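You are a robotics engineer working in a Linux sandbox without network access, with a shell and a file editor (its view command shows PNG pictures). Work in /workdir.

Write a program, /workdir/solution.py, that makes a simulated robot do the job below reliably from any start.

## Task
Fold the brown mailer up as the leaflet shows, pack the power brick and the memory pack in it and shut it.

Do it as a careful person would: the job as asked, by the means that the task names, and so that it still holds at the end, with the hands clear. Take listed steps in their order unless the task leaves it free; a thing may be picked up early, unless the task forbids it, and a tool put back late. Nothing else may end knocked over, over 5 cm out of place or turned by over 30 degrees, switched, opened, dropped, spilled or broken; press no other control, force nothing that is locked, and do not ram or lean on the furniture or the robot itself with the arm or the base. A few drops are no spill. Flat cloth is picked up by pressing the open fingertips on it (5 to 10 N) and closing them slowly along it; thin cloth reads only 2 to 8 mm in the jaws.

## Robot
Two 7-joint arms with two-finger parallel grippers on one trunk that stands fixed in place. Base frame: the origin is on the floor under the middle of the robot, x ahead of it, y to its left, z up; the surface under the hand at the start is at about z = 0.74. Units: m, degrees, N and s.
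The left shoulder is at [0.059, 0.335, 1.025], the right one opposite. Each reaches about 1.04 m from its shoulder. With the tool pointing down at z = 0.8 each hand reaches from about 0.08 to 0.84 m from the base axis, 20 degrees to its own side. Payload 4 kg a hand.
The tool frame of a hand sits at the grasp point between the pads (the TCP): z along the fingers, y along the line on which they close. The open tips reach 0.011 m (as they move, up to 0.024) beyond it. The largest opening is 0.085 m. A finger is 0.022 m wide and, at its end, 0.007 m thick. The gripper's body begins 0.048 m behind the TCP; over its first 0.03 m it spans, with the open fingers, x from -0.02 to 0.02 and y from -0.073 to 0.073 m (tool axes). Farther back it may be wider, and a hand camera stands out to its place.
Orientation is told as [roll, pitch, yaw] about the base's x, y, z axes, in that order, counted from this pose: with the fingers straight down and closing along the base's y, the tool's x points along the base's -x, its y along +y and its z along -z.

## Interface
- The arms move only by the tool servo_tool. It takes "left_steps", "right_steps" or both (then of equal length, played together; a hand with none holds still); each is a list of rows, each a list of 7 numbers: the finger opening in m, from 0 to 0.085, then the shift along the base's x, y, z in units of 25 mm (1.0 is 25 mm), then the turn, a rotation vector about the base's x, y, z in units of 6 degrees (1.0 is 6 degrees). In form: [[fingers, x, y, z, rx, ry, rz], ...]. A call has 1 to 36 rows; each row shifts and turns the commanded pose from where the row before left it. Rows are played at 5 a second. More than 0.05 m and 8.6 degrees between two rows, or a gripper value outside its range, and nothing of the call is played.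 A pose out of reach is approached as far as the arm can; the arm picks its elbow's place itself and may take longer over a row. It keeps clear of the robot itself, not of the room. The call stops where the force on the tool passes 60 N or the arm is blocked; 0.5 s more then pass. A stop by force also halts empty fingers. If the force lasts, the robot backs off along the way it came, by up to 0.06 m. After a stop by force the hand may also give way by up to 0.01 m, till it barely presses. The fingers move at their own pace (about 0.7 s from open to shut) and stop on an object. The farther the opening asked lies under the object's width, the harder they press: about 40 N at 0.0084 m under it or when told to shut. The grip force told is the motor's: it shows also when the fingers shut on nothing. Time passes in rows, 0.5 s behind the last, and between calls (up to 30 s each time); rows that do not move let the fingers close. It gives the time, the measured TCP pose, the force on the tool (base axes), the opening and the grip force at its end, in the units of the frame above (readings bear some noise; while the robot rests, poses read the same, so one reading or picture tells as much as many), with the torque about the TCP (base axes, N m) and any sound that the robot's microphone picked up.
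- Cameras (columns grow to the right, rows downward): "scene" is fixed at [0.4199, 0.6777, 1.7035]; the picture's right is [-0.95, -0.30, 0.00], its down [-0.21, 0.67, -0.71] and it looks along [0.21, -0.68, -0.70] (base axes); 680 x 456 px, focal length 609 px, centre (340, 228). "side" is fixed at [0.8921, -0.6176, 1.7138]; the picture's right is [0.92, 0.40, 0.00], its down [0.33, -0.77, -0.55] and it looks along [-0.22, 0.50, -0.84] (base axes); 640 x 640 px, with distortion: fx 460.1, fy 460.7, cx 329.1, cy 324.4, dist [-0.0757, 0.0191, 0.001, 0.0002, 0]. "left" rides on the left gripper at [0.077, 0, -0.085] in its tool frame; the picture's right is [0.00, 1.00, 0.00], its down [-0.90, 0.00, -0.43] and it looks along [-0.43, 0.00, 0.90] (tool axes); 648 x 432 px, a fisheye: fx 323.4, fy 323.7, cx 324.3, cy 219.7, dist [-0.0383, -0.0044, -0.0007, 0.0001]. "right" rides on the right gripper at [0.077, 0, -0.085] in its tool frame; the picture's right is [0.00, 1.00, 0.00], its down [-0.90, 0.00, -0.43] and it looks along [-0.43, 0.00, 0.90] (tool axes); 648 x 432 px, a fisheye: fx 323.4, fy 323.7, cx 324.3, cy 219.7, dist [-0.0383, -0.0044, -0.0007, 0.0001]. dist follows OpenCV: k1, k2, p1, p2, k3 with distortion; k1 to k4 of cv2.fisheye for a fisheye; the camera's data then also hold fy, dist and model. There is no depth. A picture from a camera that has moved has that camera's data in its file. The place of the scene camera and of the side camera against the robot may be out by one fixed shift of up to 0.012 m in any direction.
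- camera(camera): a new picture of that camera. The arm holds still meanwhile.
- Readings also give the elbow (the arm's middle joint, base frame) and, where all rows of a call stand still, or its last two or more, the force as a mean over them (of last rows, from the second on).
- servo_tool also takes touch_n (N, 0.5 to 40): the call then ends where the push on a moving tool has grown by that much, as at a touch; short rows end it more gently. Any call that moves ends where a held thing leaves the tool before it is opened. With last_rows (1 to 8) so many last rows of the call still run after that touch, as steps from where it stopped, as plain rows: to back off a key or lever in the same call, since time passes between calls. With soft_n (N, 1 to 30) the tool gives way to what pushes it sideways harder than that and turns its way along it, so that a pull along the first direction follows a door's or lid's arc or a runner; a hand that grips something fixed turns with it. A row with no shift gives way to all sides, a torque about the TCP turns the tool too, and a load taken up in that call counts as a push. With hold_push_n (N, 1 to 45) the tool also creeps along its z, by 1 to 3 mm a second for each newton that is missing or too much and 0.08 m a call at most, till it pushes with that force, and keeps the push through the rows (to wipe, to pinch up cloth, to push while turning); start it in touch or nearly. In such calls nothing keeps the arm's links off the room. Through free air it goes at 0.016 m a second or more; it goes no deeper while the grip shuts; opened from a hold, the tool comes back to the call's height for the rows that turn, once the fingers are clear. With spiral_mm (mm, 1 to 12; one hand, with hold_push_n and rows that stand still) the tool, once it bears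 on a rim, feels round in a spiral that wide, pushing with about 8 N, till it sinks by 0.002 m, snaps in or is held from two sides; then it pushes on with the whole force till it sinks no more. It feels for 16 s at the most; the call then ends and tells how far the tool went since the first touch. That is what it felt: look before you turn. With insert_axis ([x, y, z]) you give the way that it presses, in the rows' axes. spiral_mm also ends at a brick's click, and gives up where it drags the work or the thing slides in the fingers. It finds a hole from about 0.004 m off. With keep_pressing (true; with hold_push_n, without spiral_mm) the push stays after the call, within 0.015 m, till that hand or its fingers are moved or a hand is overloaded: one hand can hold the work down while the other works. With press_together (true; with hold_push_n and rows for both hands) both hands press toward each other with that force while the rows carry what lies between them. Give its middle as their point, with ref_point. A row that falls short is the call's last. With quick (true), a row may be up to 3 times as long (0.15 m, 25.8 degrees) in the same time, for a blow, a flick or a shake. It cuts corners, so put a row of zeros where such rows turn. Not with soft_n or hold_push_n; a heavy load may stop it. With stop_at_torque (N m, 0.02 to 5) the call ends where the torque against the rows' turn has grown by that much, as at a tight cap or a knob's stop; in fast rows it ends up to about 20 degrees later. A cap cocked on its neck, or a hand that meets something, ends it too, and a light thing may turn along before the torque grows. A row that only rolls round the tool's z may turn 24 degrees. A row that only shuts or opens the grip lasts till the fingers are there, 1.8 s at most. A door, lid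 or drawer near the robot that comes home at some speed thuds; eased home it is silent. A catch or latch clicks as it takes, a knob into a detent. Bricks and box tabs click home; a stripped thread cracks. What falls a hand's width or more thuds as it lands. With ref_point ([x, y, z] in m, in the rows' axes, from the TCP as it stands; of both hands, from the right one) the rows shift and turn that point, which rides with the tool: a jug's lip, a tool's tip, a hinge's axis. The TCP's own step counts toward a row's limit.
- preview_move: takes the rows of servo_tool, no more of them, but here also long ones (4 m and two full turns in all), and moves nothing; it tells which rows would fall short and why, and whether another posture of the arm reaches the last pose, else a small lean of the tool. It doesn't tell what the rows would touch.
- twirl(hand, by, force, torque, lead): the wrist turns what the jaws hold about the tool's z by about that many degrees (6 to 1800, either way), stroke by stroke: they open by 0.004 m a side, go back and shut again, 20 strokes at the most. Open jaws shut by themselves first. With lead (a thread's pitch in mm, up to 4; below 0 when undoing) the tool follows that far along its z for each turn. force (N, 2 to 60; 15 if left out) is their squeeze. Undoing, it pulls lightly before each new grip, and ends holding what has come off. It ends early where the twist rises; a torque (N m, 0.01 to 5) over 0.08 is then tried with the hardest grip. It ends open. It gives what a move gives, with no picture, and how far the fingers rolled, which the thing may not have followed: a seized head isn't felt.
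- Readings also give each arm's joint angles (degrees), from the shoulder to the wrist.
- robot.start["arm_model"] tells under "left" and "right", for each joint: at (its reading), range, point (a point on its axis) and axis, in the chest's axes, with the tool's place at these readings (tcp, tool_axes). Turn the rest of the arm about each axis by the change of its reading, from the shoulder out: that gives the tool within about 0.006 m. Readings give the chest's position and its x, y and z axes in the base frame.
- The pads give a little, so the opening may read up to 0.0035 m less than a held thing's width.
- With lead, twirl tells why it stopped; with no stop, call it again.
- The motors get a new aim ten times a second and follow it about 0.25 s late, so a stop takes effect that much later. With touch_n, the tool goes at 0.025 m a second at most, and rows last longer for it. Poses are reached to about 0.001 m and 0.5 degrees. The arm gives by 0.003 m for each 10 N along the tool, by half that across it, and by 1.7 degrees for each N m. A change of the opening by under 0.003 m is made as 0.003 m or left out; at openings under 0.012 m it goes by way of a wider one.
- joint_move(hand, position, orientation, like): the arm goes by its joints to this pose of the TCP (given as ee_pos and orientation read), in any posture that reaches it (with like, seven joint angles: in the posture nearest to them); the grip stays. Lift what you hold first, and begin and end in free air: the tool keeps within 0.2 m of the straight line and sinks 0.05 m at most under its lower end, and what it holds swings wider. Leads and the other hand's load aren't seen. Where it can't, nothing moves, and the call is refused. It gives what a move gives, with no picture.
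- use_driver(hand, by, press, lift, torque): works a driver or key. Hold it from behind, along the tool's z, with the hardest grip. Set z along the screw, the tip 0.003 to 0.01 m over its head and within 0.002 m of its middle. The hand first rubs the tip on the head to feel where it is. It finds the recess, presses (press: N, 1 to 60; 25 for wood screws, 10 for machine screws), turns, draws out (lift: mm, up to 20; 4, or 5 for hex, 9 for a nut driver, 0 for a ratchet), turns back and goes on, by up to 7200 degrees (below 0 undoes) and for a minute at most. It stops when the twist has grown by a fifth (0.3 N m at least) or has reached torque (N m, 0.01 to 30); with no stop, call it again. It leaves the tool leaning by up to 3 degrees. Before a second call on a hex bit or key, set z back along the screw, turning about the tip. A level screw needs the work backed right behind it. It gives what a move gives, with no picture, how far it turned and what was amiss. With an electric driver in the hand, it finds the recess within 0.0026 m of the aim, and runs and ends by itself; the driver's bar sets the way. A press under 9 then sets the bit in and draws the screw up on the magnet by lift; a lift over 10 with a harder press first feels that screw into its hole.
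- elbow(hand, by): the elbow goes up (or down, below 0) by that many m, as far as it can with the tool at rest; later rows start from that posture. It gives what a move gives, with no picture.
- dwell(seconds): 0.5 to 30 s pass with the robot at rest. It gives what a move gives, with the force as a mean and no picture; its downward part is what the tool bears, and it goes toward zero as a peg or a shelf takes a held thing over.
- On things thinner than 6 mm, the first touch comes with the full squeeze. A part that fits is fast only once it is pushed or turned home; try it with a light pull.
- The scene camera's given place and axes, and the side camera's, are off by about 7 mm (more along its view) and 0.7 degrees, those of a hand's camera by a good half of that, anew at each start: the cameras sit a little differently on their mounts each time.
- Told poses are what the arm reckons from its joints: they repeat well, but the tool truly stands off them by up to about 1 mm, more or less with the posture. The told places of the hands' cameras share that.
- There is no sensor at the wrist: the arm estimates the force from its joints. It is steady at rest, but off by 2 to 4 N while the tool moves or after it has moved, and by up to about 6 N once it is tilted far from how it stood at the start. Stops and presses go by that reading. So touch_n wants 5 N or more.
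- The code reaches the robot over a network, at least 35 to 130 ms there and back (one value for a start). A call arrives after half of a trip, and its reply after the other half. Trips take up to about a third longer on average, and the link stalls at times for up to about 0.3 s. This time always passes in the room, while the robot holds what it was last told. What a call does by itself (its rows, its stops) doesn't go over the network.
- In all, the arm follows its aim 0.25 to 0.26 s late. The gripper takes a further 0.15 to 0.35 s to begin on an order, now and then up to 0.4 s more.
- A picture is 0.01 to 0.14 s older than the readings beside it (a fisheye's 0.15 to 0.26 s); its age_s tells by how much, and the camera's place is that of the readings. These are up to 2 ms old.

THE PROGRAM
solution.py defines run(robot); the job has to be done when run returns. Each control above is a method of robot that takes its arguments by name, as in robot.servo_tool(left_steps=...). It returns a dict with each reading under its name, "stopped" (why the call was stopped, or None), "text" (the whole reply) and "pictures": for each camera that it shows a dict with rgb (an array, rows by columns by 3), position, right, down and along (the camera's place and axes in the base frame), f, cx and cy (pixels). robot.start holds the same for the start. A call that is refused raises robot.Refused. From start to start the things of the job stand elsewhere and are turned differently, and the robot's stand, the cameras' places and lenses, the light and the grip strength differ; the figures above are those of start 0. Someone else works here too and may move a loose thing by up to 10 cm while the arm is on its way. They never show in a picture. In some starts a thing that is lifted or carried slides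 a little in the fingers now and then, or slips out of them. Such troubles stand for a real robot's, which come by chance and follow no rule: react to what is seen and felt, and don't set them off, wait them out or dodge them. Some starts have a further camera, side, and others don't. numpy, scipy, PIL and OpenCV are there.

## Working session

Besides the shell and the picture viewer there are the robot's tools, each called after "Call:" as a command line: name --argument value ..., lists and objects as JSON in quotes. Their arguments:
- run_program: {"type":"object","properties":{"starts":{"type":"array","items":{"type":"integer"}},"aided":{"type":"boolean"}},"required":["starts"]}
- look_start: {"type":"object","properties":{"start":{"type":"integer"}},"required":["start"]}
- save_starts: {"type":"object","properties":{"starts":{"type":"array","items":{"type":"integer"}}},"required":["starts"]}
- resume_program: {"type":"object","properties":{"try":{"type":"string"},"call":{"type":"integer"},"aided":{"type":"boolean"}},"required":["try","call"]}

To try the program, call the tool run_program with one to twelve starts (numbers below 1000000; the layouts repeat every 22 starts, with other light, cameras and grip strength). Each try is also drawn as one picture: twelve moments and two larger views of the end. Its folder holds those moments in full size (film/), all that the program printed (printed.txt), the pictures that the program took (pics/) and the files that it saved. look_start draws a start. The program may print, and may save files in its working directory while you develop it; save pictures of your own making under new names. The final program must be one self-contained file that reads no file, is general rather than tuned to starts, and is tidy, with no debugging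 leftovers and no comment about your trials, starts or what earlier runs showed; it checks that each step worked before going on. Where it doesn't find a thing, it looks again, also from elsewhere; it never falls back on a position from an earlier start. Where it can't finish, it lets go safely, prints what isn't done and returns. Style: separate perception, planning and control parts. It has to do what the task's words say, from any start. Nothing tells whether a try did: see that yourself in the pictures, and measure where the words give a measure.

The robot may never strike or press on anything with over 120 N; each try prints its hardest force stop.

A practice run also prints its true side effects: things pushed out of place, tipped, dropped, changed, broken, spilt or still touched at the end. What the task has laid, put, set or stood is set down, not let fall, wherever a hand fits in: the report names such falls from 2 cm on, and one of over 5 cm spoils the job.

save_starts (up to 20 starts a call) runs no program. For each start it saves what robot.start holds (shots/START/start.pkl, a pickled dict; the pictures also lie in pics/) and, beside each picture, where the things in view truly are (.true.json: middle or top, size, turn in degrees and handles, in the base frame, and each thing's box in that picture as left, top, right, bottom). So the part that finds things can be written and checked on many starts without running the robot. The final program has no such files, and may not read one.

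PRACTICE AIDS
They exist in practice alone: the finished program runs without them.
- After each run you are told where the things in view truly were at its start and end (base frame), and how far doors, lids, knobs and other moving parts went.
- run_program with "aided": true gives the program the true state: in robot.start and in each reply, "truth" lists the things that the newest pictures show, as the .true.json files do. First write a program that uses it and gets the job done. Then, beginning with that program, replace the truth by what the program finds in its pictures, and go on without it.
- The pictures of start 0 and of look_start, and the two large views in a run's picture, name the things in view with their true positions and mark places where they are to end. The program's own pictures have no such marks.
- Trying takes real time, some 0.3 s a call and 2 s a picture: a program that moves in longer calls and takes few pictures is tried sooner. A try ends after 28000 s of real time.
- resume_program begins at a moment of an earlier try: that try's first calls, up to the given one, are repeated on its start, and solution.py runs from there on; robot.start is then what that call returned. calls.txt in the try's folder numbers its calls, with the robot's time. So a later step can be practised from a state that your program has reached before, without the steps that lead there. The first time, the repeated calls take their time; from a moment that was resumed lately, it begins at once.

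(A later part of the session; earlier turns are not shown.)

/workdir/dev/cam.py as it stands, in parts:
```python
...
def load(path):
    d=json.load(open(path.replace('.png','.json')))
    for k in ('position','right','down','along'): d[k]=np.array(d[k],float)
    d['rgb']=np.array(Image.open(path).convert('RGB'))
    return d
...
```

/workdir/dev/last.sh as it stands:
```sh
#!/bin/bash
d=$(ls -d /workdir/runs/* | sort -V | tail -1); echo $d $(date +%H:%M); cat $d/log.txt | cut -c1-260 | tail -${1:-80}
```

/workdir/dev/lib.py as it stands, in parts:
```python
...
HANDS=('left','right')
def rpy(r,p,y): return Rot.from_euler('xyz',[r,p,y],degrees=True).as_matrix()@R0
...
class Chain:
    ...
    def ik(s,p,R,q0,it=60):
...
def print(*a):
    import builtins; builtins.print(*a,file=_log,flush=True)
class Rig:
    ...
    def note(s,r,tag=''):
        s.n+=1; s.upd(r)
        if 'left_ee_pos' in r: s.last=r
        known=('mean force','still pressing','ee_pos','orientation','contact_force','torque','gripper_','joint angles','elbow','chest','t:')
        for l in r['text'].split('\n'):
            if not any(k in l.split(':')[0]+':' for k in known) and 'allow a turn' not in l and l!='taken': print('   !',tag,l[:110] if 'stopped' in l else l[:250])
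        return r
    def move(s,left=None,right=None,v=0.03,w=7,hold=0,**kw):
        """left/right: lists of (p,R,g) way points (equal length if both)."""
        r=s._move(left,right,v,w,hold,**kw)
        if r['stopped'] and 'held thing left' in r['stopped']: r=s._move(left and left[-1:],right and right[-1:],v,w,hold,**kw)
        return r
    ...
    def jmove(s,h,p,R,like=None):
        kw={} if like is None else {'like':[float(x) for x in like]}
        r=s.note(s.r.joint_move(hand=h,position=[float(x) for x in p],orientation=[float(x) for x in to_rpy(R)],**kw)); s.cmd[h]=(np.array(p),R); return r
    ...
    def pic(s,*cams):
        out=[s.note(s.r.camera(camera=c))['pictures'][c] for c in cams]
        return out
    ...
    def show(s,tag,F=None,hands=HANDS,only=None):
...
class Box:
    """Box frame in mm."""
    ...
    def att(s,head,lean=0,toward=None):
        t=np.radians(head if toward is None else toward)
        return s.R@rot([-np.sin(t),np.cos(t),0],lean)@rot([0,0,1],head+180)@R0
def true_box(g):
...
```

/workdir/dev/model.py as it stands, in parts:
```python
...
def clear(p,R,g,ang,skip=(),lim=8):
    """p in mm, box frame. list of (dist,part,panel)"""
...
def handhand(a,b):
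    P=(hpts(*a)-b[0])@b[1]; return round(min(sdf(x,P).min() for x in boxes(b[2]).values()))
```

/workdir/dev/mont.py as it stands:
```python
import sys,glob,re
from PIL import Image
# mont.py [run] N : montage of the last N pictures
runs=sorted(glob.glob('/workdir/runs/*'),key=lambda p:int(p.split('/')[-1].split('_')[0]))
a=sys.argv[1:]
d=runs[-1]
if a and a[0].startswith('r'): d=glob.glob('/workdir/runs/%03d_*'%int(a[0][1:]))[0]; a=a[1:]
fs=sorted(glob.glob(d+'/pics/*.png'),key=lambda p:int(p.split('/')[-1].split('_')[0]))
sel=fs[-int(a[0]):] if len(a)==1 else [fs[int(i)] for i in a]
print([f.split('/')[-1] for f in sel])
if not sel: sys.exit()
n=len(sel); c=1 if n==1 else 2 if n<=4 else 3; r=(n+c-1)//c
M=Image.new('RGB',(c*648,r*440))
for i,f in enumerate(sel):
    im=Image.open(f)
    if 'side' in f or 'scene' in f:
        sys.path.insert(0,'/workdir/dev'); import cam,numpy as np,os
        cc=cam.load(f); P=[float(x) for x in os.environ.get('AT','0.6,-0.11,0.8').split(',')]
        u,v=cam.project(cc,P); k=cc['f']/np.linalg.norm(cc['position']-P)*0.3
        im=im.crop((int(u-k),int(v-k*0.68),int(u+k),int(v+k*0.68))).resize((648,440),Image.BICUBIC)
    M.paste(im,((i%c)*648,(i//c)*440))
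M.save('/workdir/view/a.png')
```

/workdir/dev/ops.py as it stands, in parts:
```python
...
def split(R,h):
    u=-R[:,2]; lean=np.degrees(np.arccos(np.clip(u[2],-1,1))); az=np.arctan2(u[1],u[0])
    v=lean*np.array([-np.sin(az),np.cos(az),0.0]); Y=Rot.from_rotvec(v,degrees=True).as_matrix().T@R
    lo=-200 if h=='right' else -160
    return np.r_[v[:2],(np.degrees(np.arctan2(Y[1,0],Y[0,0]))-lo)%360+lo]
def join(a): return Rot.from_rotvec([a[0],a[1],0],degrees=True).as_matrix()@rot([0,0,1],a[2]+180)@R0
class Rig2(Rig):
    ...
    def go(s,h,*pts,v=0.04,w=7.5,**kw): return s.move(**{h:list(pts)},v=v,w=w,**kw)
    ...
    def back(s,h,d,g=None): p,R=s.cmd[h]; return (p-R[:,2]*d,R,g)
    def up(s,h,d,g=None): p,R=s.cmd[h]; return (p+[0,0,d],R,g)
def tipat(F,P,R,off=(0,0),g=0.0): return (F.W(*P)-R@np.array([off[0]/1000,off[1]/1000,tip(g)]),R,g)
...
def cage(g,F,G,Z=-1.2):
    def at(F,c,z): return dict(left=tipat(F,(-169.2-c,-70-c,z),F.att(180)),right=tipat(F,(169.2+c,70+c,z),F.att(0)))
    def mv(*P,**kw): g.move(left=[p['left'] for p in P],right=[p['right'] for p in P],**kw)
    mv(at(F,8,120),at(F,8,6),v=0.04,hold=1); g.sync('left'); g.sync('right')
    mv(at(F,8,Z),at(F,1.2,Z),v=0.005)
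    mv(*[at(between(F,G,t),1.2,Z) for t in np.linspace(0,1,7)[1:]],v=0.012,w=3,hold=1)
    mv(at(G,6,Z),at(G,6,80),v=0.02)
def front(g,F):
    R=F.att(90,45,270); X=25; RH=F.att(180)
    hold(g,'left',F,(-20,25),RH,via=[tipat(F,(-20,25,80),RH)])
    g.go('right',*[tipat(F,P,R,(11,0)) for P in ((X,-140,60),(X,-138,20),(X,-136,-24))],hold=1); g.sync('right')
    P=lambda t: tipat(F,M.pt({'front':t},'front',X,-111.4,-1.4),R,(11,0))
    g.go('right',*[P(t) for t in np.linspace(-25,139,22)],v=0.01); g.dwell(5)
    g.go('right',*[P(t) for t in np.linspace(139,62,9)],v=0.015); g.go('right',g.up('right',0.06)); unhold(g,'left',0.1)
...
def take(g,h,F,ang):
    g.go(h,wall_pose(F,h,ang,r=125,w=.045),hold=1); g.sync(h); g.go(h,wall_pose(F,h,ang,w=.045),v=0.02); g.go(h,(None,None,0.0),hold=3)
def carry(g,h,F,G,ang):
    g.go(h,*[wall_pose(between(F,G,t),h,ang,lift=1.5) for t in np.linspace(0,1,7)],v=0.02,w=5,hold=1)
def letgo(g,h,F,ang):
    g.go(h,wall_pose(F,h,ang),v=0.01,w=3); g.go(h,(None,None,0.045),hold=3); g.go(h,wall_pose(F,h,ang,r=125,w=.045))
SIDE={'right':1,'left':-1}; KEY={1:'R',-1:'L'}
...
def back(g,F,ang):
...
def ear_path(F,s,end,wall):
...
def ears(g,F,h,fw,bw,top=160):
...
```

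View /workdir/view/a.png

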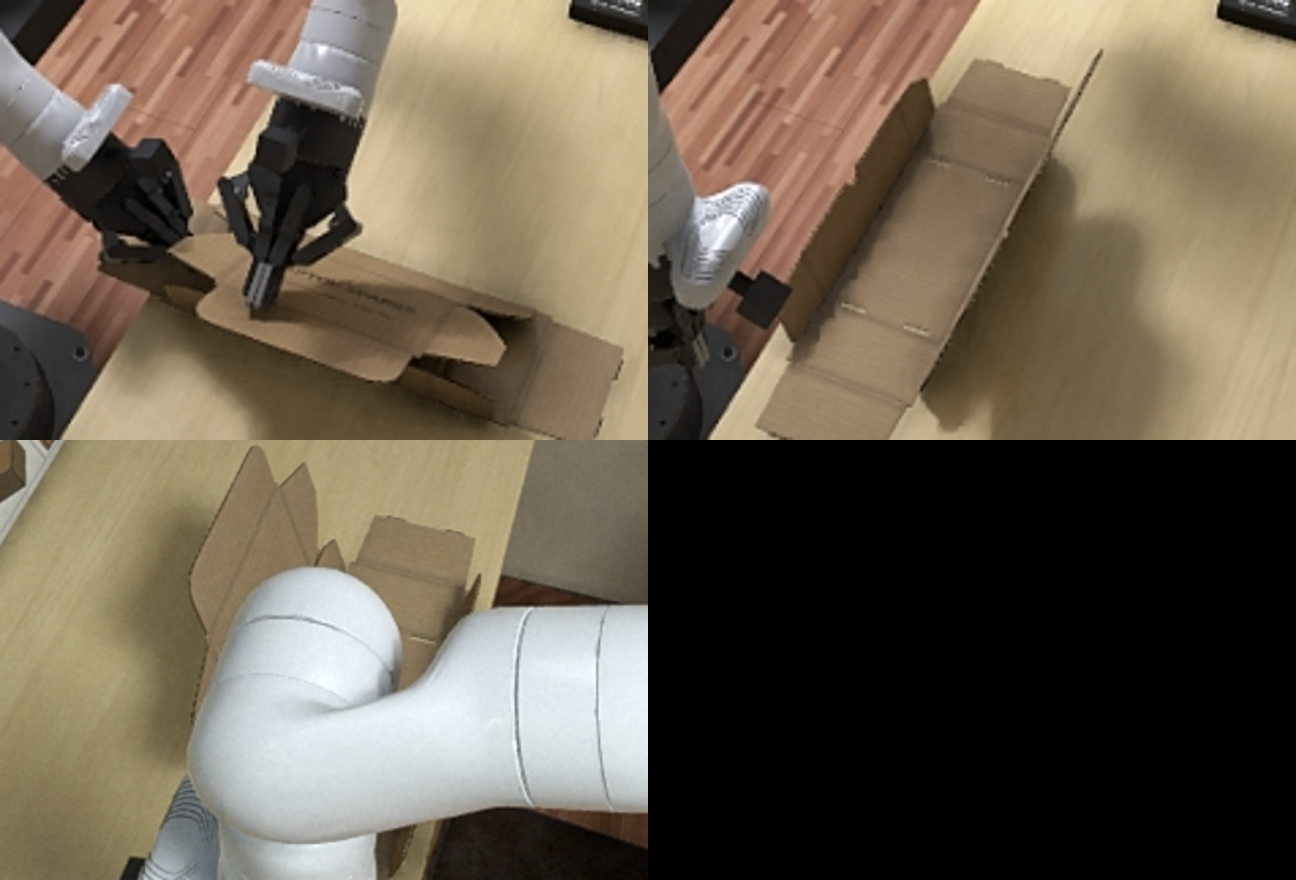

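```bash
cd /workdir; cat > solution.py <<'EOF'
import sys; sys.path.insert(0,'/workdir/dev')
from ops import *
from lib import print
def run(robot):
    g=Rig2(robot); g.g['right']=g.g['left']=0.0; F=Box(0.55,0.04,-90); I=Box(0,0,0); g.pic('side','scene'); g.show('x',F)
    ears(g,F,'right',78,72,top=150)
EOF
cat > /tmp/t.py <<'EOF'
import sys; sys.path.insert(0,'/workdir/dev')
from ops import *; from builtins import print
F=Box(0,0,0,0)
def chk(w,ang,skip=(),lim=8): return M.clear(w[0]*1000,w[1],w[2]*1000,ang,skip,lim)
for end in (1,-1):
    P=ear_path(F,1,end,72 if end>0 else 78)
    for a in (0,30,60,90,120,140,150):
        ang={'front':78,'back':72,'bearR':a if end>0 else 80,'fearR':a if end<0 else 0}
        RH=F.att(180,15,180); hp=tipat(F,(-50,-5,5),RH); w=P(a)
        print(end,a,chk(w,ang),M.handhand((w[0]*1000,w[1],0),(hp[0]*1000,RH,0)),np.round(w[0]*1000))
print(chk(hp,ang))
EOF
python /tmp/t.py
```

```text
1 0 [(-5, 'dist', 'bearR'), (3, 'cam', 'wingR'), (6, 'pad', 'outerR')] 182 [158.  78.  30.]
1 30 [(0, 'pad', 'bearR')] 180 [159.  59.  36.]
1 60 [(0, 'pad', 'bearR')] 168 [148.  41.  42.]
1 90 [(0, 'pad', 'bearR')] 143 [126.  27.  46.]
1 120 [(1, 'pad', 'bearR')] 85 [101.  21.  48.]
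1 140 [(0, 'pad', 'bearR')] 43 [84. 24. 47.]
1 150 [(1, 'pad', 'bearR')] 23 [76. 29. 46.]
-1 0 [(-5, 'pad', 'fearR')] 115 [140. -78.  65.]
-1 30 [(-3, 'pad', 'fearR')] 113 [141. -61.  69.]
-1 60 [(-2, 'pad', 'fearR')] 104 [132. -43.  72.]
-1 90 [(0, 'pad', 'fearR')] 86 [112. -31.  75.]
-1 120 [(0, 'pad', 'fearR')] 67 [ 92. -29.  75.]
-1 140 [(1, 'pad', 'fearR')] 52 [ 78. -35.  74.]
-1 150 [(1, 'pad', 'fearR')] 46 [ 72. -40.  73.]
[(0, 'pad', 'base')]
```

Call:
resume_program --try "026_start0" --call 52 --aided true

```text
start 0: the program crashed; ended at 148 s after 7 calls; force stops 0; side effects: mailer is still touched; picture: runs/027_start0/film.png
truly, at the start (base frame, m): brown mailer middle [0.594, -0.115, 0.741], turned -87.0 degrees; power brick middle [0.768, 0.203, 0.752], turned 158.0 degrees; brown mailer inside top [0.598, -0.114, 0.743], turned -87.0 degrees; memory pack middle [0.815, -0.488, 0.749], turned 138.0 degrees; brown mailer right inner wall middle [0.604, -0.326, 0.741], turned to 0.0 degrees (shut 90.0, open 0.0); brown mailer right wall top middle [0.602, -0.289, 0.741], turned to 0.0 degrees (shut 90.0, open 0.0); brown mailer right front ear middle [0.506, -0.246, 0.741], turned to -0.0 degrees (shut 90.0, open 0.0); brown mailer right outer wall middle [0.6, -0.252, 0.741], turned to 0.0 degrees (shut 90.0, open 0.0); brown mailer right back ear middle [0.694, -0.238, 0.741], turned to 0.0 degrees (shut 90.0, open 0.0); brown mailer front wall middle [0.499, -0.119, 0.741], turned to 0.0 degrees (shut 90.0, open 0.0); brown mailer right lid wing middle [0.789, -0.223, 0.741], turned to 0.0 degrees (shut 90.0, open 0.0)
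truly, at the end (base frame, m): brown mailer middle [0.55, 0.04, 0.741], turned -90.0 degrees; power brick middle [0.761, 0.471, 0.752], turned -180.0 degrees; brown mailer inside top [0.554, 0.04, 0.743], turned -90.0 degrees; memory pack middle [0.815, -0.488, 0.749], turned 138.0 degrees; brown mailer front wall middle [0.481, 0.04, 0.774], turned to 77.8 degrees (shut 90.0, open 0.0); brown mailer left outer wall middle [0.55, 0.178, 0.742], turned to 0.1 degrees (shut 90.0, open 0.0); brown mailer back wall middle [0.622, 0.041, 0.774], turned to 72.4 degrees (shut 90.0, open 0.0); brown mailer left front ear middle [0.481, 0.168, 0.773], turned to -0.6 degrees (shut 90.0, open 0.0); brown mailer left back ear middle [0.622, 0.168, 0.772], turned to -1.1 degrees (shut 90.0, open 0.0); brown mailer left wall top middle [0.55, 0.215, 0.742], turned to 0.8 degrees (shut 90.0, open 0.0); brown mailer lid middle [0.649, 0.041, 0.864], turned to 0.9 degrees (shut 90.0, open 0.0); brown mailer right lid wing middle [0.65, -0.077, 0.864], turned to 0.1 degrees (shut 90.0, open 0.0); brown mailer left lid wing middle [0.649, 0.158, 0.864], turned to 1.1 degrees (shut 90.0, open 0.0); brown mailer left inner wall middle [0.549, 0.252, 0.742], turned to -0.0 degrees (shut 90.0, open 0.0); brown mailer right inner wall middle [0.551, -0.171, 0.742], turned to 0.0 degrees (shut 90.0, open 0.0); brown mailer right wall top middle [0.551, -0.134, 0.742], turned to 0.2 degrees (shut 90.0, open 0.0)
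truly, parts that move: brown mailer right inner wall turns from 90 (shut) to 0 (open) degrees: 0 at the start, 0 to 0 on the way, 0 at the end; brown mailer right wall top turns from 90 (shut) to 0 (open) degrees: 0 at the start, 0 to 0.2 on the way, 0.2 at the end; brown mailer right front ear turns from 90 (shut) to 0 (open) degrees: -0 at the start, -0.6 to -0 on the way, -0.6 at the end; brown mailer right outer wall turns from 90 (shut) to 0 (open) degrees: 0 at the start, 0 to 0.3 on the way, 0.1 at the end; brown mailer right back ear turns from 90 (shut) to 0 (open) degrees: 0 at the start, -1.1 to 0.1 on the way, -1.1 at the end; brown mailer front wall turns from 90 (shut) to 0 (open) degrees: 0 at the start, 0 to 81.1 on the way, 77.8 at the end; brown mailer right lid wing turns from 90 (shut) to 0 (open) degrees: 0 at the start, 0 to 0.1 on the way, 0.1 at the end; brown mailer left front ear turns from 90 (shut) to 0 (open) degrees: -0.6 at the start, -0.6 to -0.6 on the way, -0.6 at the end
Traceback (most recent call last):
  File "solution.py", line 6, in run
    ears(g,F,'right',78,72,top=150)
    ~~~~^^^^^^^^^^^^^^^^^^^^^^^^^^^
  File "/workdir/dev/ops.py", line 116, in ears
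    g.go(h,*pre,(p,R,0.0),hold=1); g.sync(h)
    ~~~~^^^^^^^^^^^^^^^^^^^^^^^^^
  File "/workdir/dev/ops.py", line 42, in go
    def go(s,h,*pts,v=0.04,w=7.5,**kw): return s.move(**{h:list(pts)},v=v,w=w,**kw)
                                               ~~~~~~^^^^^^^^^^^^^^^^^^^^^^^^^^^^^^
  File "/workdir/dev/lib.py", line 63, in move
    r=s._move(left,right,v,w,hold,**kw)
  File "/workdir/dev/ops.py", line 35, in _move
    if short and s.strict: raise RuntimeError('short')
                           ^^^^^^^^^^^^^^^^^^^^^^^^^^^
RuntimeError: short
```

```bash
cd /workdir; dev/last.sh; AT=0.55,-0.04,0.8 python dev/mont.py 2; tail -3 $(ls -d runs/* | sort -V | tail -1)/calls.txt
```

```text
/workdir/runs/027_start0 01:39
[2] 136s x: L(-378.9,-50.1,261.6) f(2,0,1) g0 R(290.0,-50.0,210.1) f(-3,0,1) g0 M(0,0,1;-90,0) FW=78
   !  right hand out of reach, approached as far as the arm can: row 9 (row 9: joint 7 at its end (1 is at the shoulder); short by 0.013 m and 7.0 degrees)
   joints [11.4, 47.7, -9.5, 93.8, -13.4, 34.3, -96.7] [-24.3, 99.9, -134.9, 81.0, -90.8, -111.4, 175.3]
['075_side.png', '076_scene.png']
57 143.4 s servo_tool
58 144.6 s servo_tool
59 147.5 s servo_tool
```

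View /workdir/view/a.png

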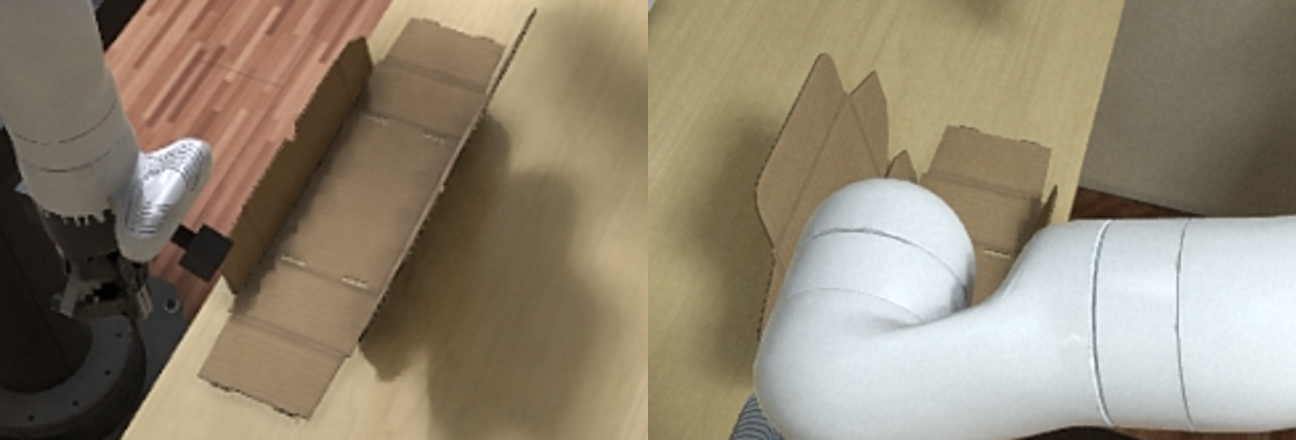

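```bash
cd /workdir; python - <<'EOF'
s=open('dev/lib.py').read()
s=s.replace("        if 'left_ee_pos' in r: s.last=r\n","        if 'left_ee_pos' in r:\n            s.last=r\n            if _log:\n                with open('joints.jsonl','a') as f: f.write(json.dumps({k:r[k] for k in r if k=='t' or k.split('_',1)[-1] in ('ee_pos','orientation','joint angles','elbow')})+'\\n')\n")
open('dev/lib.py','w').write(s)
EOF
cat > solution.py <<'EOF'
import sys; sys.path.insert(0,'/workdir/dev')
from ops import *
from lib import print
def run(robot):
    g=Rig2(robot); F=true_box(g)
    b=g.truth['power brick']; c=np.array(b['centre']); I=Box(0,0,0); R=I.att(b['yaw']-180); R2=I.att(0)
    g.go('left',(c+[0,0,0.1],R,0.075),(c+[0,0,0.008],R,0.075)); g.go('left',(None,None,0.0),hold=4)
    d=np.array([0.76,0.47,c[2]])
    g.go('left',g.up('left',0.01),(d+[0,0,0.018],R2,None),(d+[0,0,0.008],R2,None),v=0.02); g.go('left',(None,None,0.075),hold=3); g.go('left',g.up('left',0.12))
    cage(g,F,Box(0.556,0.0,-90)); F=true_box(g); print(F.c,F.yaw)
    front(g,F); F=true_box(g); ang=g.truth['front wall']['now']
    g.go('left',(np.array([0.55,0.35,0.95]),I.att(0),None))
    take(g,'right',F,ang); G=Box(0.645,0.0,0); carry(g,'right',F,G,ang); g.show('carried',G)
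    back(g,G,ang); F=true_box(g)
    g.go('left',(np.array([0.5,0.42,1.0]),I.att(0),0.0))
    take(g,'right',F,ang); G=Box(0.55,0.04,-90); carry(g,'right',F,G,ang); letgo(g,'right',G,ang); g.show('carried',G)
    g.go('right',(np.array([0.5,-0.25,0.95]),I.att(0),0.0))
EOF
```

```text
(no output)
```

Call:
run_program --starts '[0]' --aided true

```text
start 0: the program ran to its end; ended at 142 s after 48 calls; force stops 0; side effects: none; picture: runs/028_start0/film.png
truly, at the start (base frame, m): brown mailer middle [0.594, -0.115, 0.741], turned -87.0 degrees; power brick middle [0.768, 0.203, 0.752], turned 158.0 degrees; brown mailer inside top [0.598, -0.114, 0.743], turned -87.0 degrees; memory pack middle [0.815, -0.488, 0.749], turned 138.0 degrees; brown mailer right inner wall middle [0.604, -0.326, 0.741], turned to 0.0 degrees (shut 90.0, open 0.0); brown mailer right wall top middle [0.602, -0.289, 0.741], turned to 0.0 degrees (shut 90.0, open 0.0); brown mailer right front ear middle [0.506, -0.246, 0.741], turned to -0.0 degrees (shut 90.0, open 0.0); brown mailer right outer wall middle [0.6, -0.252, 0.741], turned to 0.0 degrees (shut 90.0, open 0.0); brown mailer right back ear middle [0.694, -0.238, 0.741], turned to 0.0 degrees (shut 90.0, open 0.0); brown mailer front wall middle [0.499, -0.119, 0.741], turned to 0.0 degrees (shut 90.0, open 0.0); brown mailer right lid wing middle [0.789, -0.223, 0.741], turned to 0.0 degrees (shut 90.0, open 0.0)
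truly, at the end (base frame, m): brown mailer middle [0.55, 0.04, 0.741], turned -90.0 degrees; power brick middle [0.723, 0.305, 0.752], turned 27.0 degrees; brown mailer inside top [0.554, 0.04, 0.743], turned -90.0 degrees; memory pack middle [0.815, -0.488, 0.749], turned 138.0 degrees; brown mailer right inner wall middle [0.55, -0.172, 0.742], turned to -0.0 degrees (shut 90.0, open 0.0); brown mailer right front ear middle [0.482, -0.088, 0.773], turned to -1.2 degrees (shut 90.0, open 0.0); brown mailer right wall top middle [0.55, -0.135, 0.742], turned to 0.4 degrees (shut 90.0, open 0.0); brown mailer right outer wall middle [0.55, -0.098, 0.742], turned to 0.1 degrees (shut 90.0, open 0.0); brown mailer right back ear middle [0.645, -0.088, 0.742], turned to 0.2 degrees (shut 90.0, open 0.0); brown mailer left inner wall middle [0.55, 0.252, 0.742], turned to -0.0 degrees (shut 90.0, open 0.0); brown mailer left wall top middle [0.55, 0.215, 0.742], turned to 1.0 degrees (shut 90.0, open 0.0); brown mailer front wall middle [0.482, 0.04, 0.775], turned to 78.2 degrees (shut 90.0, open 0.0); brown mailer left front ear middle [0.482, 0.167, 0.773], turned to -1.4 degrees (shut 90.0, open 0.0); brown mailer left outer wall middle [0.55, 0.177, 0.742], turned to 0.0 degrees (shut 90.0, open 0.0); brown mailer right lid wing middle [0.74, -0.078, 0.742], turned to 0.2 degrees (shut 90.0, open 0.0); brown mailer back wall middle [0.646, 0.04, 0.741], turned to 0.0 degrees (shut 90.0, open 0.0)
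truly, parts that move: brown mailer right inner wall turns from 90 (shut) to 0 (open) degrees: 0 at the start, 0 to 0 on the way, -0 at the end; brown mailer right wall top turns from 90 (shut) to 0 (open) degrees: 0 at the start, 0 to 0.5 on the way, 0.4 at the end; brown mailer right front ear turns from 90 (shut) to 0 (open) degrees: -0 at the start, -1.2 to -0 on the way, -1.2 at the end; brown mailer right outer wall turns from 90 (shut) to 0 (open) degrees: 0 at the start, -0.1 to 0.2 on the way, 0.1 at the end; brown mailer right back ear turns from 90 (shut) to 0 (open) degrees: 0 at the start, 0 to 0.2 on the way, 0.2 at the end; brown mailer front wall turns from 90 (shut) to 0 (open) degrees: 0 at the start, 0 to 134.9 on the way, 78.2 at the end; brown mailer right lid wing turns from 90 (shut) to 0 (open) degrees: 0 at the start, 0 to 0.2 on the way, 0.2 at the end; brown mailer left lid wing turns from 90 (shut) to 0 (open) degrees: 0 at the start, 0 to 1.2 on the way, 1.2 at the end
```

```bash
cd /workdir; dev/last.sh; cat > dev/joints.py <<'EOF'
import sys,json,glob; sys.path.insert(0,'/workdir/dev')
from ops import *; from builtins import print
d=sorted(glob.glob('/workdir/runs/*'))[-1] if len(sys.argv)<3 else glob.glob('/workdir/runs/%03d_*'%int(sys.argv[2]))[0]
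h=sys.argv[1]; last=None
for l in open(d+'/joints.jsonl'):
    r=json.loads(l); q=np.array(r[h+'_joint angles'])
    if last is not None and np.abs(q-last).max()<6: continue
    last=q; S=np.array([0.059,0.335*SIDE[h]*-1,1.025]); R=rpy(*r[h+'_orientation']); p=np.array(r[h+'_ee_pos']); W=p-R[:,2]*0.286; E=np.array(r[h+'_elbow'])
    a=(W-S)/np.linalg.norm(W-S); up=np.array([0,0,1.])-a*a[2]; up/=np.linalg.norm(up); psi=np.degrees(np.arctan2((E-S)@np.cross(up,a),(E-S)@up))
    print(f"{r['t']:5.0f}",np.round(p,2),np.round(split(R,h)).astype(int),np.round(q).astype(int),'psi %.0f'%psi)
EOF
python dev/joints.py right
```

```text
/workdir/runs/028_start0 01:45
[ 5.632e-01 -2.000e-04  7.400e-01] -91.71309754452145
[24] 80s carried: L(-95.1,350.2,210.8) f(-0,-1,-0) g0 R(-0.3,-70.4,43.7) f(-2,-0,-0) g3 M(0,0,2;0,1) FW=78
[25] 84s tilt: L(38.4,371.3,64.4) f(0,0,1) g0 R(-20.0,-70.2,106.1) f(-0,1,-1) g3 M(-7,-1,60;0,16) FW=72
[29] 92s lowered: L(46.9,314.2,46.1) f(5,0,32) g0 R(-0.6,-87.3,124.1) f(-0,-0,0) g45 M(1,-15,4;-1,2) BW=2 FW=78 lid=2
[33] 100s held: L(47.1,312.7,45.8) f(4,2,27) g0 R(-159.9,-20.4,26.2) f(-2,-1,26) g0 M(2,-17,2;-2,0) BW=4 FW=78 lid=3
[35] 112s over: L(-40.6,-92.5,140.2) f(1,-0,1) g0 R(-159.8,-20.3,26.2) f(-3,-1,27) g0 M(2,-17,2;-2,1) BW=4 FW=78 lid=3
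[39] 119s back free: L(-39.2,220.0,244.4) f(0,-2,-0) g0 R(-160.2,-20.8,125.9) f(-0,-0,2) g0 M(2,-17,3;-2,1) BW=3 FW=78 lid=3
[47] 139s carried: L(-379.4,-49.3,261.0) f(1,0,1) g0 R(-0.2,-87.0,124.5) f(0,-2,0) g45 M(0,0,1;-90,0) FW=78
    7 [ 0.51 -0.41  1.03] [   0    0 -180] [  27   30   62   84  -26   82 -145] psi 31
   25 [ 0.68 -0.29  0.77] [  0   0 -87] [ 16  60  28  65 -27  61 -74] psi 21
   30 [ 0.63 -0.17  0.76] [  0   0 -90] [ 31  57  30  74 -30  56 -86] psi 22
   32 [ 0.63 -0.18  0.84] [  0   0 -90] [ 31  51  32  70 -26  66 -88] psi 22
   44 [ 0.4  -0.02  0.73] [ -1 -45  -2] [ 85  58  22 126 -62 -28 -16] psi 20
   50 [ 0.51 -0.02  0.79] [ -1 -45  -2] [ 75  51  31 119 -57 -17  -2] psi 24
   58 [ 0.45 -0.02  0.79] [ -1 -45  -2] [ 84  49  33 125 -64 -18  -2] psi 24
   60 [ 0.45 -0.02  0.85] [ -1 -45  -2] [ 79  37  24 124 -87 -25  28] psi 15
   70 [0.48 0.   0.86] [  0 -12 -92] [  37   36  -10   94 -159  -44   30] psi -6
   72 [0.49 0.   0.78] [  0 -11 -92] [  35   45  -11   95 -152  -35   24] psi -8
   80 [ 0.64 -0.07  0.78] [12  0  0] [  -2   67  -50   64 -140  -61  138] psi -44
   84 [ 0.62 -0.07  0.85] [ 12 -15   1] [  -4   52  -48   86 -131  -43  123] psi -35
   88 [ 0.65 -0.08  0.78] [10  0  0] [  -2   67  -50   64 -139  -62  137] psi -43
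   92 [ 0.64 -0.09  0.86] [11  0  0] [  -4   61  -54   62 -142  -70  139] psi -45
   96 [ 0.49 -0.02  0.78] [  0 -48   0] [ 48  51 -14 122 -66 -54  16] psi -9
  119 [ 0.48 -0.02  0.87] [  0 -49   0] [ 48  38 -14 122 -77 -50  29] psi -8
  126 [ 0.64 -0.1   0.86] [12 -1 -2] [  -9   63  -63   65 -134  -71  133] psi -52
  128 [ 0.64 -0.09  0.78] [12  0 -2] [  -6   70  -60   66 -130  -64  131] psi -53
  135 [0.48 0.04 0.78] [  0 -12 -90] [  31   49  -26   91 -137  -43   11] psi -19
  139 [0.46 0.04 0.86] [  0 -12 -90] [  29   41  -31   90 -142  -52   14] psi -20
  142 [ 0.5  -0.25  0.95] [0 0 0] [ -28   40  -67   93 -141  -73  135] psi -40
```

```bash
cd /workdir; cat > dev/kin.py <<'EOF'
import sys; sys.path.insert(0,'/workdir/dev')
from ops import *; from builtins import print
S0=pickle.load(open('/workdir/shots/0/start.pkl','rb'))
CH={h:Chain(S0['arm_model'][h],np.array(S0['chest position'])) for h in HANDS}
def follow(h,q,p0,R0_,p1,R1):
    a,b=split(R0_,h),split(R1,h); n=int(max(2,np.linalg.norm(p1-p0)/0.02,np.linalg.norm(a-b)/5)); out=[]
    for t in np.linspace(0,1,n+1)[1:]:
        q,e=CH[h].ik(p0+(p1-p0)*t,join(a+(b-a)*t),q,it=15); out.append((q,e))
    return out
if __name__=='__main__':
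    import json
    # how well does the plain pseudo-inverse predict the arm's choice?
    for h in HANDS:
        L=[json.loads(l) for l in open('/workdir/runs/028_start0/joints.jsonl')]
        for a,b in zip(L,L[1:]):
            qa,qb=np.array(a[h+'_joint angles']),np.array(b[h+'_joint angles'])
            if np.abs(qa-qb).max()<15: continue
            o=follow(h,np.radians(qa),np.array(a[h+'_ee_pos']),rpy(*a[h+'_orientation']),np.array(b[h+'_ee_pos']),rpy(*b[h+'_orientation']))
            print(h,round(b['t']),np.round(qb).astype(int),np.round(np.degrees(o[-1][0])-qb).astype(int))
    for s in (1,2,3,4,5):
        d=pickle.load(open(f'/workdir/shots/{s}/start.pkl','rb')); print(d['chest position'],np.round(d['arm_model']['right']['point'][1],3),d['right_joint angles'],d['right_ee_pos'],d['left_ee_pos'])
EOF
python dev/kin.py
```

```text
left 17 [-14  75 -11  27  11  78   9] [ 0  0  1  0 -1  0  0]
left 21 [-13  72 -11  12  10  96  10] [ 0  0 -1  0  0  0  0]
left 25 [  36   47    8   90   -8   43 -117] [ 2  0  3  0 -3  0  2]
left 30 [  24   42    5  105   -6   33 -105] [ 0  0 -1  0  1  0 -1]
left 34 [  33   56    6   67   -6   57 -115] [ 0  0  1  0 -1  0  0]
left 66 [-13  30 -17  85   9  66  -5] [0 0 0 0 0 0 0]
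left 84 [-38  85 -54  39   3  85 108] [ 0  0 -1  0  1  0  0]
left 106 [ -9  68 -56  78  -5  32  81] [ 0  0  1  0 -1  0  1]
left 115 [-39  62 -62  80  -4  56  91] [0 0 0 0 0 0 0]
left 123 [-27  23 -23  88  10  71   3] [-1  0 -1  0  0  0  0]
right 25 [ 16  60  28  65 -27  61 -74] [0 0 0 0 0 0 0]
right 44 [ 85  58  22 126 -62 -28 -16] [ 15   8  22   1  39  16 -45]
right 60 [ 79  37  24 124 -87 -25  28] [ 22  12  35   1   6  26 -11]
right 70 [  37   36  -10   94 -159  -44   30] [ 5 -1  8  0 -7  1  6]
right 80 [  -2   67  -50   64 -140  -61  138] [ 0  0  1  0 -1  0  1]
right 84 [  -4   52  -48   86 -131  -43  123] [ 0  0  1  0 -1  0  1]
right 88 [  -2   67  -50   64 -139  -62  137] [0 0 0 0 0 0 0]
right 96 [ 48  51 -14 122 -66 -54  16] [-1  0 -1  0  0 -1  0]
right 119 [ 48  38 -14 122 -77 -50  29] [-1  0 -1  0  0 -1  0]
right 126 [  -9   63  -63   65 -134  -71  133] [  4  -6  15   0 -15   6   8]
right 135 [  31   49  -26   91 -137  -43   11] [-1  0 -2  0  2 -1 -1]
right 142 [ -28   40  -67   93 -141  -73  135] [0 0 0 0 0 0 0]
[-0.0, -0.0002, 1.0248] [ 0.056 -0.333  0.   ] [-52.0, 6.5, -3.7, 100.2, 0.4, 73.3, -131.8] [0.2902, -0.5903, 1.0431] [0.5052, 0.2002, 0.9886]
[0.0, 0.0001, 1.0246] [ 0.059 -0.335  0.   ] [-6.1, 31.5, -43.3, 78.3, 21.5, 78.4, 142.9] [0.5166, -0.1688, 1.0158] [0.3583, 0.6971, 1.017]
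[-0.0, 0.0, 1.0246] [ 0.062 -0.335  0.   ] [27.2, 36.0, 70.7, 79.7, -33.8, 87.3, -138.8] [0.5287, -0.4257, 1.0335] [0.3764, 0.0109, 1.0465]
[0.0001, 0.0001, 1.0248] [ 0.061 -0.335  0.   ] [10.7, 36.4, -31.8, 68.1, 18.6, 80.4, 139.5] [0.5364, -0.0849, 1.0053] [0.5107, 0.3636, 1.0221]
[0.0, -0.0002, 1.0249] [ 0.057 -0.334  0.   ] [-39.0, 32.5, -78.8, 84.3, 31.9, 88.9, 141.6] [0.4677, -0.277, 1.0704] [0.4509, 0.0906, 1.0638]
```

```bash
cd /workdir; cat >> dev/kin.py <<'EOF'
SH={h:np.array([0.059,-0.335*SIDE[h],1.025]) for h in HANDS}
def psi(h,q):
    p,R,P,A=CH[h].fk(q); S=P[1];E=P[3];W=P[5]; a=(W-S)/np.linalg.norm(W-S); up=np.array([0,0,1.])-a*a[2]; up/=np.linalg.norm(up)
    return np.degrees(np.arctan2((E-S)@np.cross(up,a),(E-S)@up))*SIDE[h]*-1*-1
def posture(h,p,R,ps,q0=None):
    q=np.radians([20,35,20,85,-15,65,0]) if q0 is None else q0
    q,e=CH[h].ik(p,R,q)
    for i in range(80):
        d=ps-psi(h,q)
        if abs(d)<0.5: break
        pp,RR,P,A=CH[h].fk(q); J=np.vstack([np.cross(A,pp-P).T,A.T]); n=np.linalg.svd(J)[2][-1]
        g=(psi(h,q+n*1e-3)-psi(h,q))/1e-3
        q,e=CH[h].ik(p,R,q+n*np.clip(d/g,-0.1,0.1))
    return q
def simulate(h,q,path):
    p0,R0_=CH[h].fk(q)[:2]; out=[]
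    for p,R,*_ in path:
        out+=follow(h,q,p0,R0_,p,R); q=out[-1][0]; p0,R0_=p,R
    Q=np.degrees([o[0] for o in out]); err=max(o[1] for o in out); rng=np.degrees(CH[h].rng)
    m=np.minimum(Q-rng[:,0],rng[:,1]-Q).min(0)
    return f"err {err*1000:.0f} margin {m.min():.0f}(j{m.argmin()+1}) q6 {Q[:,5].min():.0f}..{Q[:,5].max():.0f} q4min {Q[:,3].min():.0f} end {np.round(Q[-1]).astype(int)} psi {psi(h,q):.0f}"
EOF
cat > /tmp/t.py <<'EOF'
import sys; sys.path.insert(0,'/workdir/dev')
from kin import *; from builtins import print
I=Box(0,0,0)
for h in HANDS:
  for ps in (0,25,45):
    print(h,ps,np.round(np.degrees(posture(h,np.array([0.46,-0.33*SIDE[h],1.0]),I.att(0),ps))))
for xe in (0.30,0.38,0.46):
  F=Box(xe+0.092,0,-90)
  for head,lean,az in ((90,45,270),(90,35,270),(135,52,315),(120,45,300)):
    R=F.att(head,lean,az); X=25
    path=[tipat(F,P,R,(11,0)) for P in ((X,-140,60),(X,-138,20),(X,-136,-24))]+[tipat(F,M.pt({'front':t},'front',X,-111.4,-1.4),R,(11,0)) for t in np.linspace(-25,139,8)]+[tipat(F,(X,-100,150),R),(np.array([0.46,-0.33,1.0]),I.att(0))]
    for ps in (0,25,50):
        print(xe,head,lean,az,ps,simulate('right',posture('right',np.array([0.46,-0.33,1.0]),I.att(0),ps),path))
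EOF
python /tmp/t.py
```

```text
left 0 [ 1. 15.  2. 98. -1. 67.  1.]
left 25 [ 45.  22.  63.  99. -21.  72.  23.]
left 45 [ 53.  34.  86.  99. -35.  80.  39.]
right 0 [ 1. 15.  2. 98. -1. 67.  1.]
right 25 [ 45.  22.  63.  99. -21.  72.  23.]
right 45 [ 53.  34.  86.  99. -35.  80.  39.]
0.3 90 45 270 0 err 9 margin 0(j7) q6 -102..62 q4min 99 end [  50   57  111   99  127 -102 -121] psi 80
0.3 90 45 270 25 err 3 margin 0(j4) q6 -5..69 q4min 99 end [139 -21 128  99  17  69 -15] psi -19
0.3 90 45 270 50 err 3 margin 0(j2) q6 49..91 q4min 99 end [ 53  47 101  99 -46  91  51] psi 65
0.3 90 35 270 0 err 0 margin 0(j7) q6 -14..69 q4min 99 end [ 31  17  41  99 -12  69  13] psi 14
0.3 90 35 270 25 err 0 margin 4(j4) q6 -4..72 q4min 99 end [ 46  23  66  99 -22  72  25] psi 27
0.3 90 35 270 50 err 0 margin 3(j4) q6 52..80 q4min 99 end [ 53  35  86  99 -35  80  39] psi 46
0.3 135 52 315 0 err 101 margin 2(j4) q6 5..112 q4min 96 end [-49  41 -86  96  42  83 -42] psi -52
0.3 135 52 315 25 err 95 margin 0(j4) q6 -77..113 q4min 96 end [-134  -30 -106   96  150  -77 -146] psi 38
0.3 135 52 315 50 err 164 margin 0(j7) q6 -71..105 q4min 96 end [ -40   25  -57   96 -158  -71  158] psi -25
0.3 120 45 300 0 err 48 margin 0(j4) q6 7..116 q4min 96 end [-48  50 -96  96  50  91 -50] psi -66
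0.3 120 45 300 25 err 47 margin 0(j4) q6 7..116 q4min 96 end [-48  50 -96  96  50  91 -51] psi -67
0.3 120 45 300 50 err 144 margin 0(j6) q6 44..117 q4min 99 end [ 44  69 124  99 -61 117  69] psi 101
0.38 90 45 270 0 err 0 margin 3(j7) q6 -82..62 q4min 99 end [  54   37   89   99  143  -82 -139] psi 49
0.38 90 45 270 25 err 0 margin 4(j4) q6 -15..72 q4min 99 end [ 47  24  66  99 -23  72  25] psi 27
0.38 90 45 270 50 err 0 margin 3(j4) q6 33..80 q4min 99 end [ 53  35  86  99 -35  80  39] psi 45
0.38 90 35 270 0 err 0 margin 0(j7) q6 18..68 q4min 97 end [-26  18 -34  97  11  68 -11] psi -13
0.38 90 35 270 25 err 0 margin 8(j4) q6 -12..72 q4min 99 end [ 46  24  66  99 -23  72  25] psi 27
0.38 90 35 270 50 err 0 margin 8(j4) q6 42..81 q4min 99 end [ 53  36  87  99 -36  81  40] psi 47
0.38 135 52 315 0 err 78 margin 0(j2) q6 -108..62 q4min 96 end [ -49   40  -84   96 -140  -82  139] psi -50
0.38 135 52 315 25 err 91 margin 0(j4) q6 -73..95 q4min 96 end [ -43   27  -63   96 -155  -73  154] psi -30
0.38 135 52 315 50 err 96 margin 0(j7) q6 -72..93 q4min 96 end [ -42   26  -62   96 -156  -72  155] psi -28
0.38 120 45 300 0 err 39 margin 0(j4) q6 -116..62 q4min 96 end [ -39   71 -120   96 -115 -116  112] psi -103
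0.38 120 45 300 25 err 45 margin 0(j4) q6 -69..66 q4min 96 end [ -32   20  -43   96 -165  -69  165] psi -17
0.38 120 45 300 50 err 43 margin 0(j4) q6 -69..79 q4min 96 end [ -32   20  -43   96 -165  -69  165] psi -17
0.46 90 45 270 0 err 0 margin 9(j4) q6 -24..68 q4min 98 end [13 15 17 98 -5 68  5] psi 5
0.46 90 45 270 25 err 0 margin 9(j4) q6 -24..73 q4min 99 end [ 48  25  68  99 -24  73  26] psi 29
0.46 90 45 270 50 err 0 margin 9(j4) q6 27..81 q4min 99 end [ 53  35  87  99 -36  81  39] psi 46
0.46 90 35 270 0 err 0 margin 15(j4) q6 -14..67 q4min 98 end [ 6 15  8 98 -2 67  3] psi 2
0.46 90 35 270 25 err 0 margin 14(j4) q6 -15..72 q4min 99 end [ 47  24  66  99 -23  72  25] psi 27
0.46 90 35 270 50 err 0 margin 14(j4) q6 38..81 q4min 99 end [ 53  36  88  99 -37  81  40] psi 48
0.46 135 52 315 0 err 42 margin 0(j2) q6 -117..62 q4min 96 end [ -39   72 -121   96 -114 -117  111] psi -104
0.46 135 52 315 25 err 40 margin 0(j4) q6 17..89 q4min 98 end [21 16 28 98 -8 68  9] psi 9
0.46 135 52 315 50 err 39 margin 0(j4) q6 15..88 q4min 98 end [17 15 22 98 -6 68  7] psi 7
0.46 120 45 300 0 err 4 margin 0(j4) q6 -113..62 q4min 96 end [ -40   69 -118   96 -116 -113  113] psi -99
0.46 120 45 300 25 err 16 margin 1(j4) q6 -72..67 q4min 96 end [ -42   27  -62   96 -155  -72  155] psi -29
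0.46 120 45 300 50 err 15 margin 0(j4) q6 -71..79 q4min 96 end [ -40   25  -58   96 -158  -71  158] psi -26
```

```bash
cd /workdir; cat >> dev/ops.py <<'EOF'
QREST=np.array([52,31,81,99,-32,78,35.]); I0=Box(0,0,0)
def restpose(h): return (np.array([0.46,-0.33*SIDE[h],1.0]),I0.att(0),0.0)
def rest(g,*hands):
    g.move(**{h:[restpose(h)] for h in hands},v=0.045,w=8)
    for h in hands:
        if np.abs(np.array(g.last[h+'_joint angles'])-QREST).max()>20:
            q=g.last[h+'_joint angles']; g.jmove(h,*restpose(h)[:2],like=QREST); print('   posture',h,q,g.last[h+'_joint angles'])
EOF
cat > solution.py <<'EOF'
import sys; sys.path.insert(0,'/workdir/dev')
from ops import *
from lib import print
def run(robot):
    g=Rig2(robot); g.g['right']=g.g['left']=0.0; F=Box(0.55,0.04,-90); rest(g,'left','right')
    ears(g,F,'right',78,72,top=150)
EOF
```

```text
(no output)
```

Call:
resume_program --try "026_start0" --call 52 --aided true

```text
start 0: the program ran to its end; ended at 206 s after 20 calls; force stops 0; side effects: none; picture: runs/029_start0/film.png
truly, at the start (base frame, m): brown mailer middle [0.594, -0.115, 0.741], turned -87.0 degrees; power brick middle [0.768, 0.203, 0.752], turned 158.0 degrees; brown mailer inside top [0.598, -0.114, 0.743], turned -87.0 degrees; memory pack middle [0.815, -0.488, 0.749], turned 138.0 degrees; brown mailer right inner wall middle [0.604, -0.326, 0.741], turned to 0.0 degrees (shut 90.0, open 0.0); brown mailer right wall top middle [0.602, -0.289, 0.741], turned to 0.0 degrees (shut 90.0, open 0.0); brown mailer right front ear middle [0.506, -0.246, 0.741], turned to -0.0 degrees (shut 90.0, open 0.0); brown mailer right outer wall middle [0.6, -0.252, 0.741], turned to 0.0 degrees (shut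 90.0, open 0.0); brown mailer right back ear middle [0.694, -0.238, 0.741], turned to 0.0 degrees (shut 90.0, open 0.0); brown mailer front wall middle [0.499, -0.119, 0.741], turned to 0.0 degrees (shut 90.0, open 0.0); brown mailer right lid wing middle [0.789, -0.223, 0.741], turned to 0.0 degrees (shut 90.0, open 0.0)
truly, at the end (base frame, m): brown mailer middle [0.557, 0.043, 0.741], turned -86.0 degrees; power brick middle [0.761, 0.471, 0.752], turned -180.0 degrees; brown mailer inside top [0.561, 0.044, 0.743], turned -86.0 degrees; memory pack middle [0.815, -0.488, 0.749], turned 138.0 degrees; brown mailer lid middle [0.665, 0.05, 0.86], turned to 0.6 degrees (shut 90.0, open 0.0); brown mailer left lid wing middle [0.658, 0.167, 0.861], turned to 1.1 degrees (shut 90.0, open 0.0); brown mailer right front ear middle [0.513, -0.062, 0.783], turned to 85.8 degrees (shut 90.0, open 0.0); brown mailer front wall middle [0.481, 0.038, 0.772], turned to 65.2 degrees (shut 90.0, open 0.0); brown mailer back wall middle [0.631, 0.048, 0.773], turned to 68.0 degrees (shut 90.0, open 0.0); brown mailer left front ear middle [0.473, 0.166, 0.771], turned to -0.5 degrees (shut 90.0, open 0.0); brown mailer left back ear middle [0.623, 0.175, 0.772], turned to -1.0 degrees (shut 90.0, open 0.0); brown mailer left outer wall middle [0.548, 0.181, 0.742], turned to 0.5 degrees (shut 90.0, open 0.0); brown mailer right back ear middle [0.611, -0.056, 0.782], turned to 84.3 degrees (shut 90.0, open 0.0); brown mailer right lid wing middle [0.673, -0.067, 0.861], turned to 0.1 degrees (shut 90.0, open 0.0); brown mailer tuck flap middle [0.697, 0.052, 0.945], turned to 1.4 degrees (shut 90.0, open 0.0); brown mailer right outer wall middle [0.565, -0.094, 0.742], turned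 to 0.0 degrees (shut 90.0, open 0.0)
truly, parts that move: brown mailer right inner wall turns from 90 (shut) to 0 (open) degrees: 0 at the start, 0 to 0 on the way, 0 at the end; brown mailer right wall top turns from 90 (shut) to 0 (open) degrees: 0 at the start, 0 to 1.1 on the way, 1.1 at the end; brown mailer right front ear turns from 90 (shut) to 0 (open) degrees: -0 at the start, -0.6 to 149.4 on the way, 85.8 at the end; brown mailer right outer wall turns from 90 (shut) to 0 (open) degrees: 0 at the start, 0 to 0.1 on the way, 0 at the end; brown mailer right back ear turns from 90 (shut) to 0 (open) degrees: 0 at the start, -1.1 to 146 on the way, 84.3 at the end; brown mailer front wall turns from 90 (shut) to 0 (open) degrees: 0 at the start, 0 to 77.8 on the way, 65.2 at the end; brown mailer right lid wing turns from 90 (shut) to 0 (open) degrees: 0 at the start, 0 to 0.1 on the way, 0.1 at the end; brown mailer left inner wall turns from 90 (shut) to 0 (open) degrees: -0 at the start, -0 to -0 on the way, -0 at the end
```

```bash
cd /workdir; dev/last.sh; AT=0.55,-0.04,0.8 python dev/mont.py 2; tail -3 $(ls -d runs/* | sort -V | tail -1)/calls.txt
```

```text
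/workdir/runs/029_start0 01:49
   posture left [-20.0, 17.3, -25.4, 96.9, 7.7, 67.8, -7.4] [51.4, 29.8, 78.2, 99.0, -29.7, 76.4, 32.5]
   posture right [-46.2, 32.1, -72.3, 96.1, -148.5, -75.7, 148.2] [51.7, 29.7, 78.8, 99.4, -30.3, 76.2, 33.3]
[10] 177s ear over: R(76.4,29.6,46.7) f(0,-1,0) g0 M(0,0,1;-90,0) BW=68 FW=78 RBE=146
[13] 186s ear free: R(188.2,-39.4,135.0) f(1,-1,2) g0 M(0,0,1;-90,0) BW=68 FW=78 RBE=84
[16] 199s ear over: R(72.3,-39.1,73.1) f(0,0,1) g0 M(-3,7,1;-86,0) BW=68 FW=65 RBE=84 RFE=148
[19] 203s ear free: R(120.6,-33.7,174.1) f(1,-0,-0) g0 M(-3,7,1;-86,0) BW=68 FW=65 RBE=84 RFE=86
['089_side.png', '096_side.png']
70 201.2 s servo_tool
71 202.8 s servo_tool
72 206.0 s servo_tool
```

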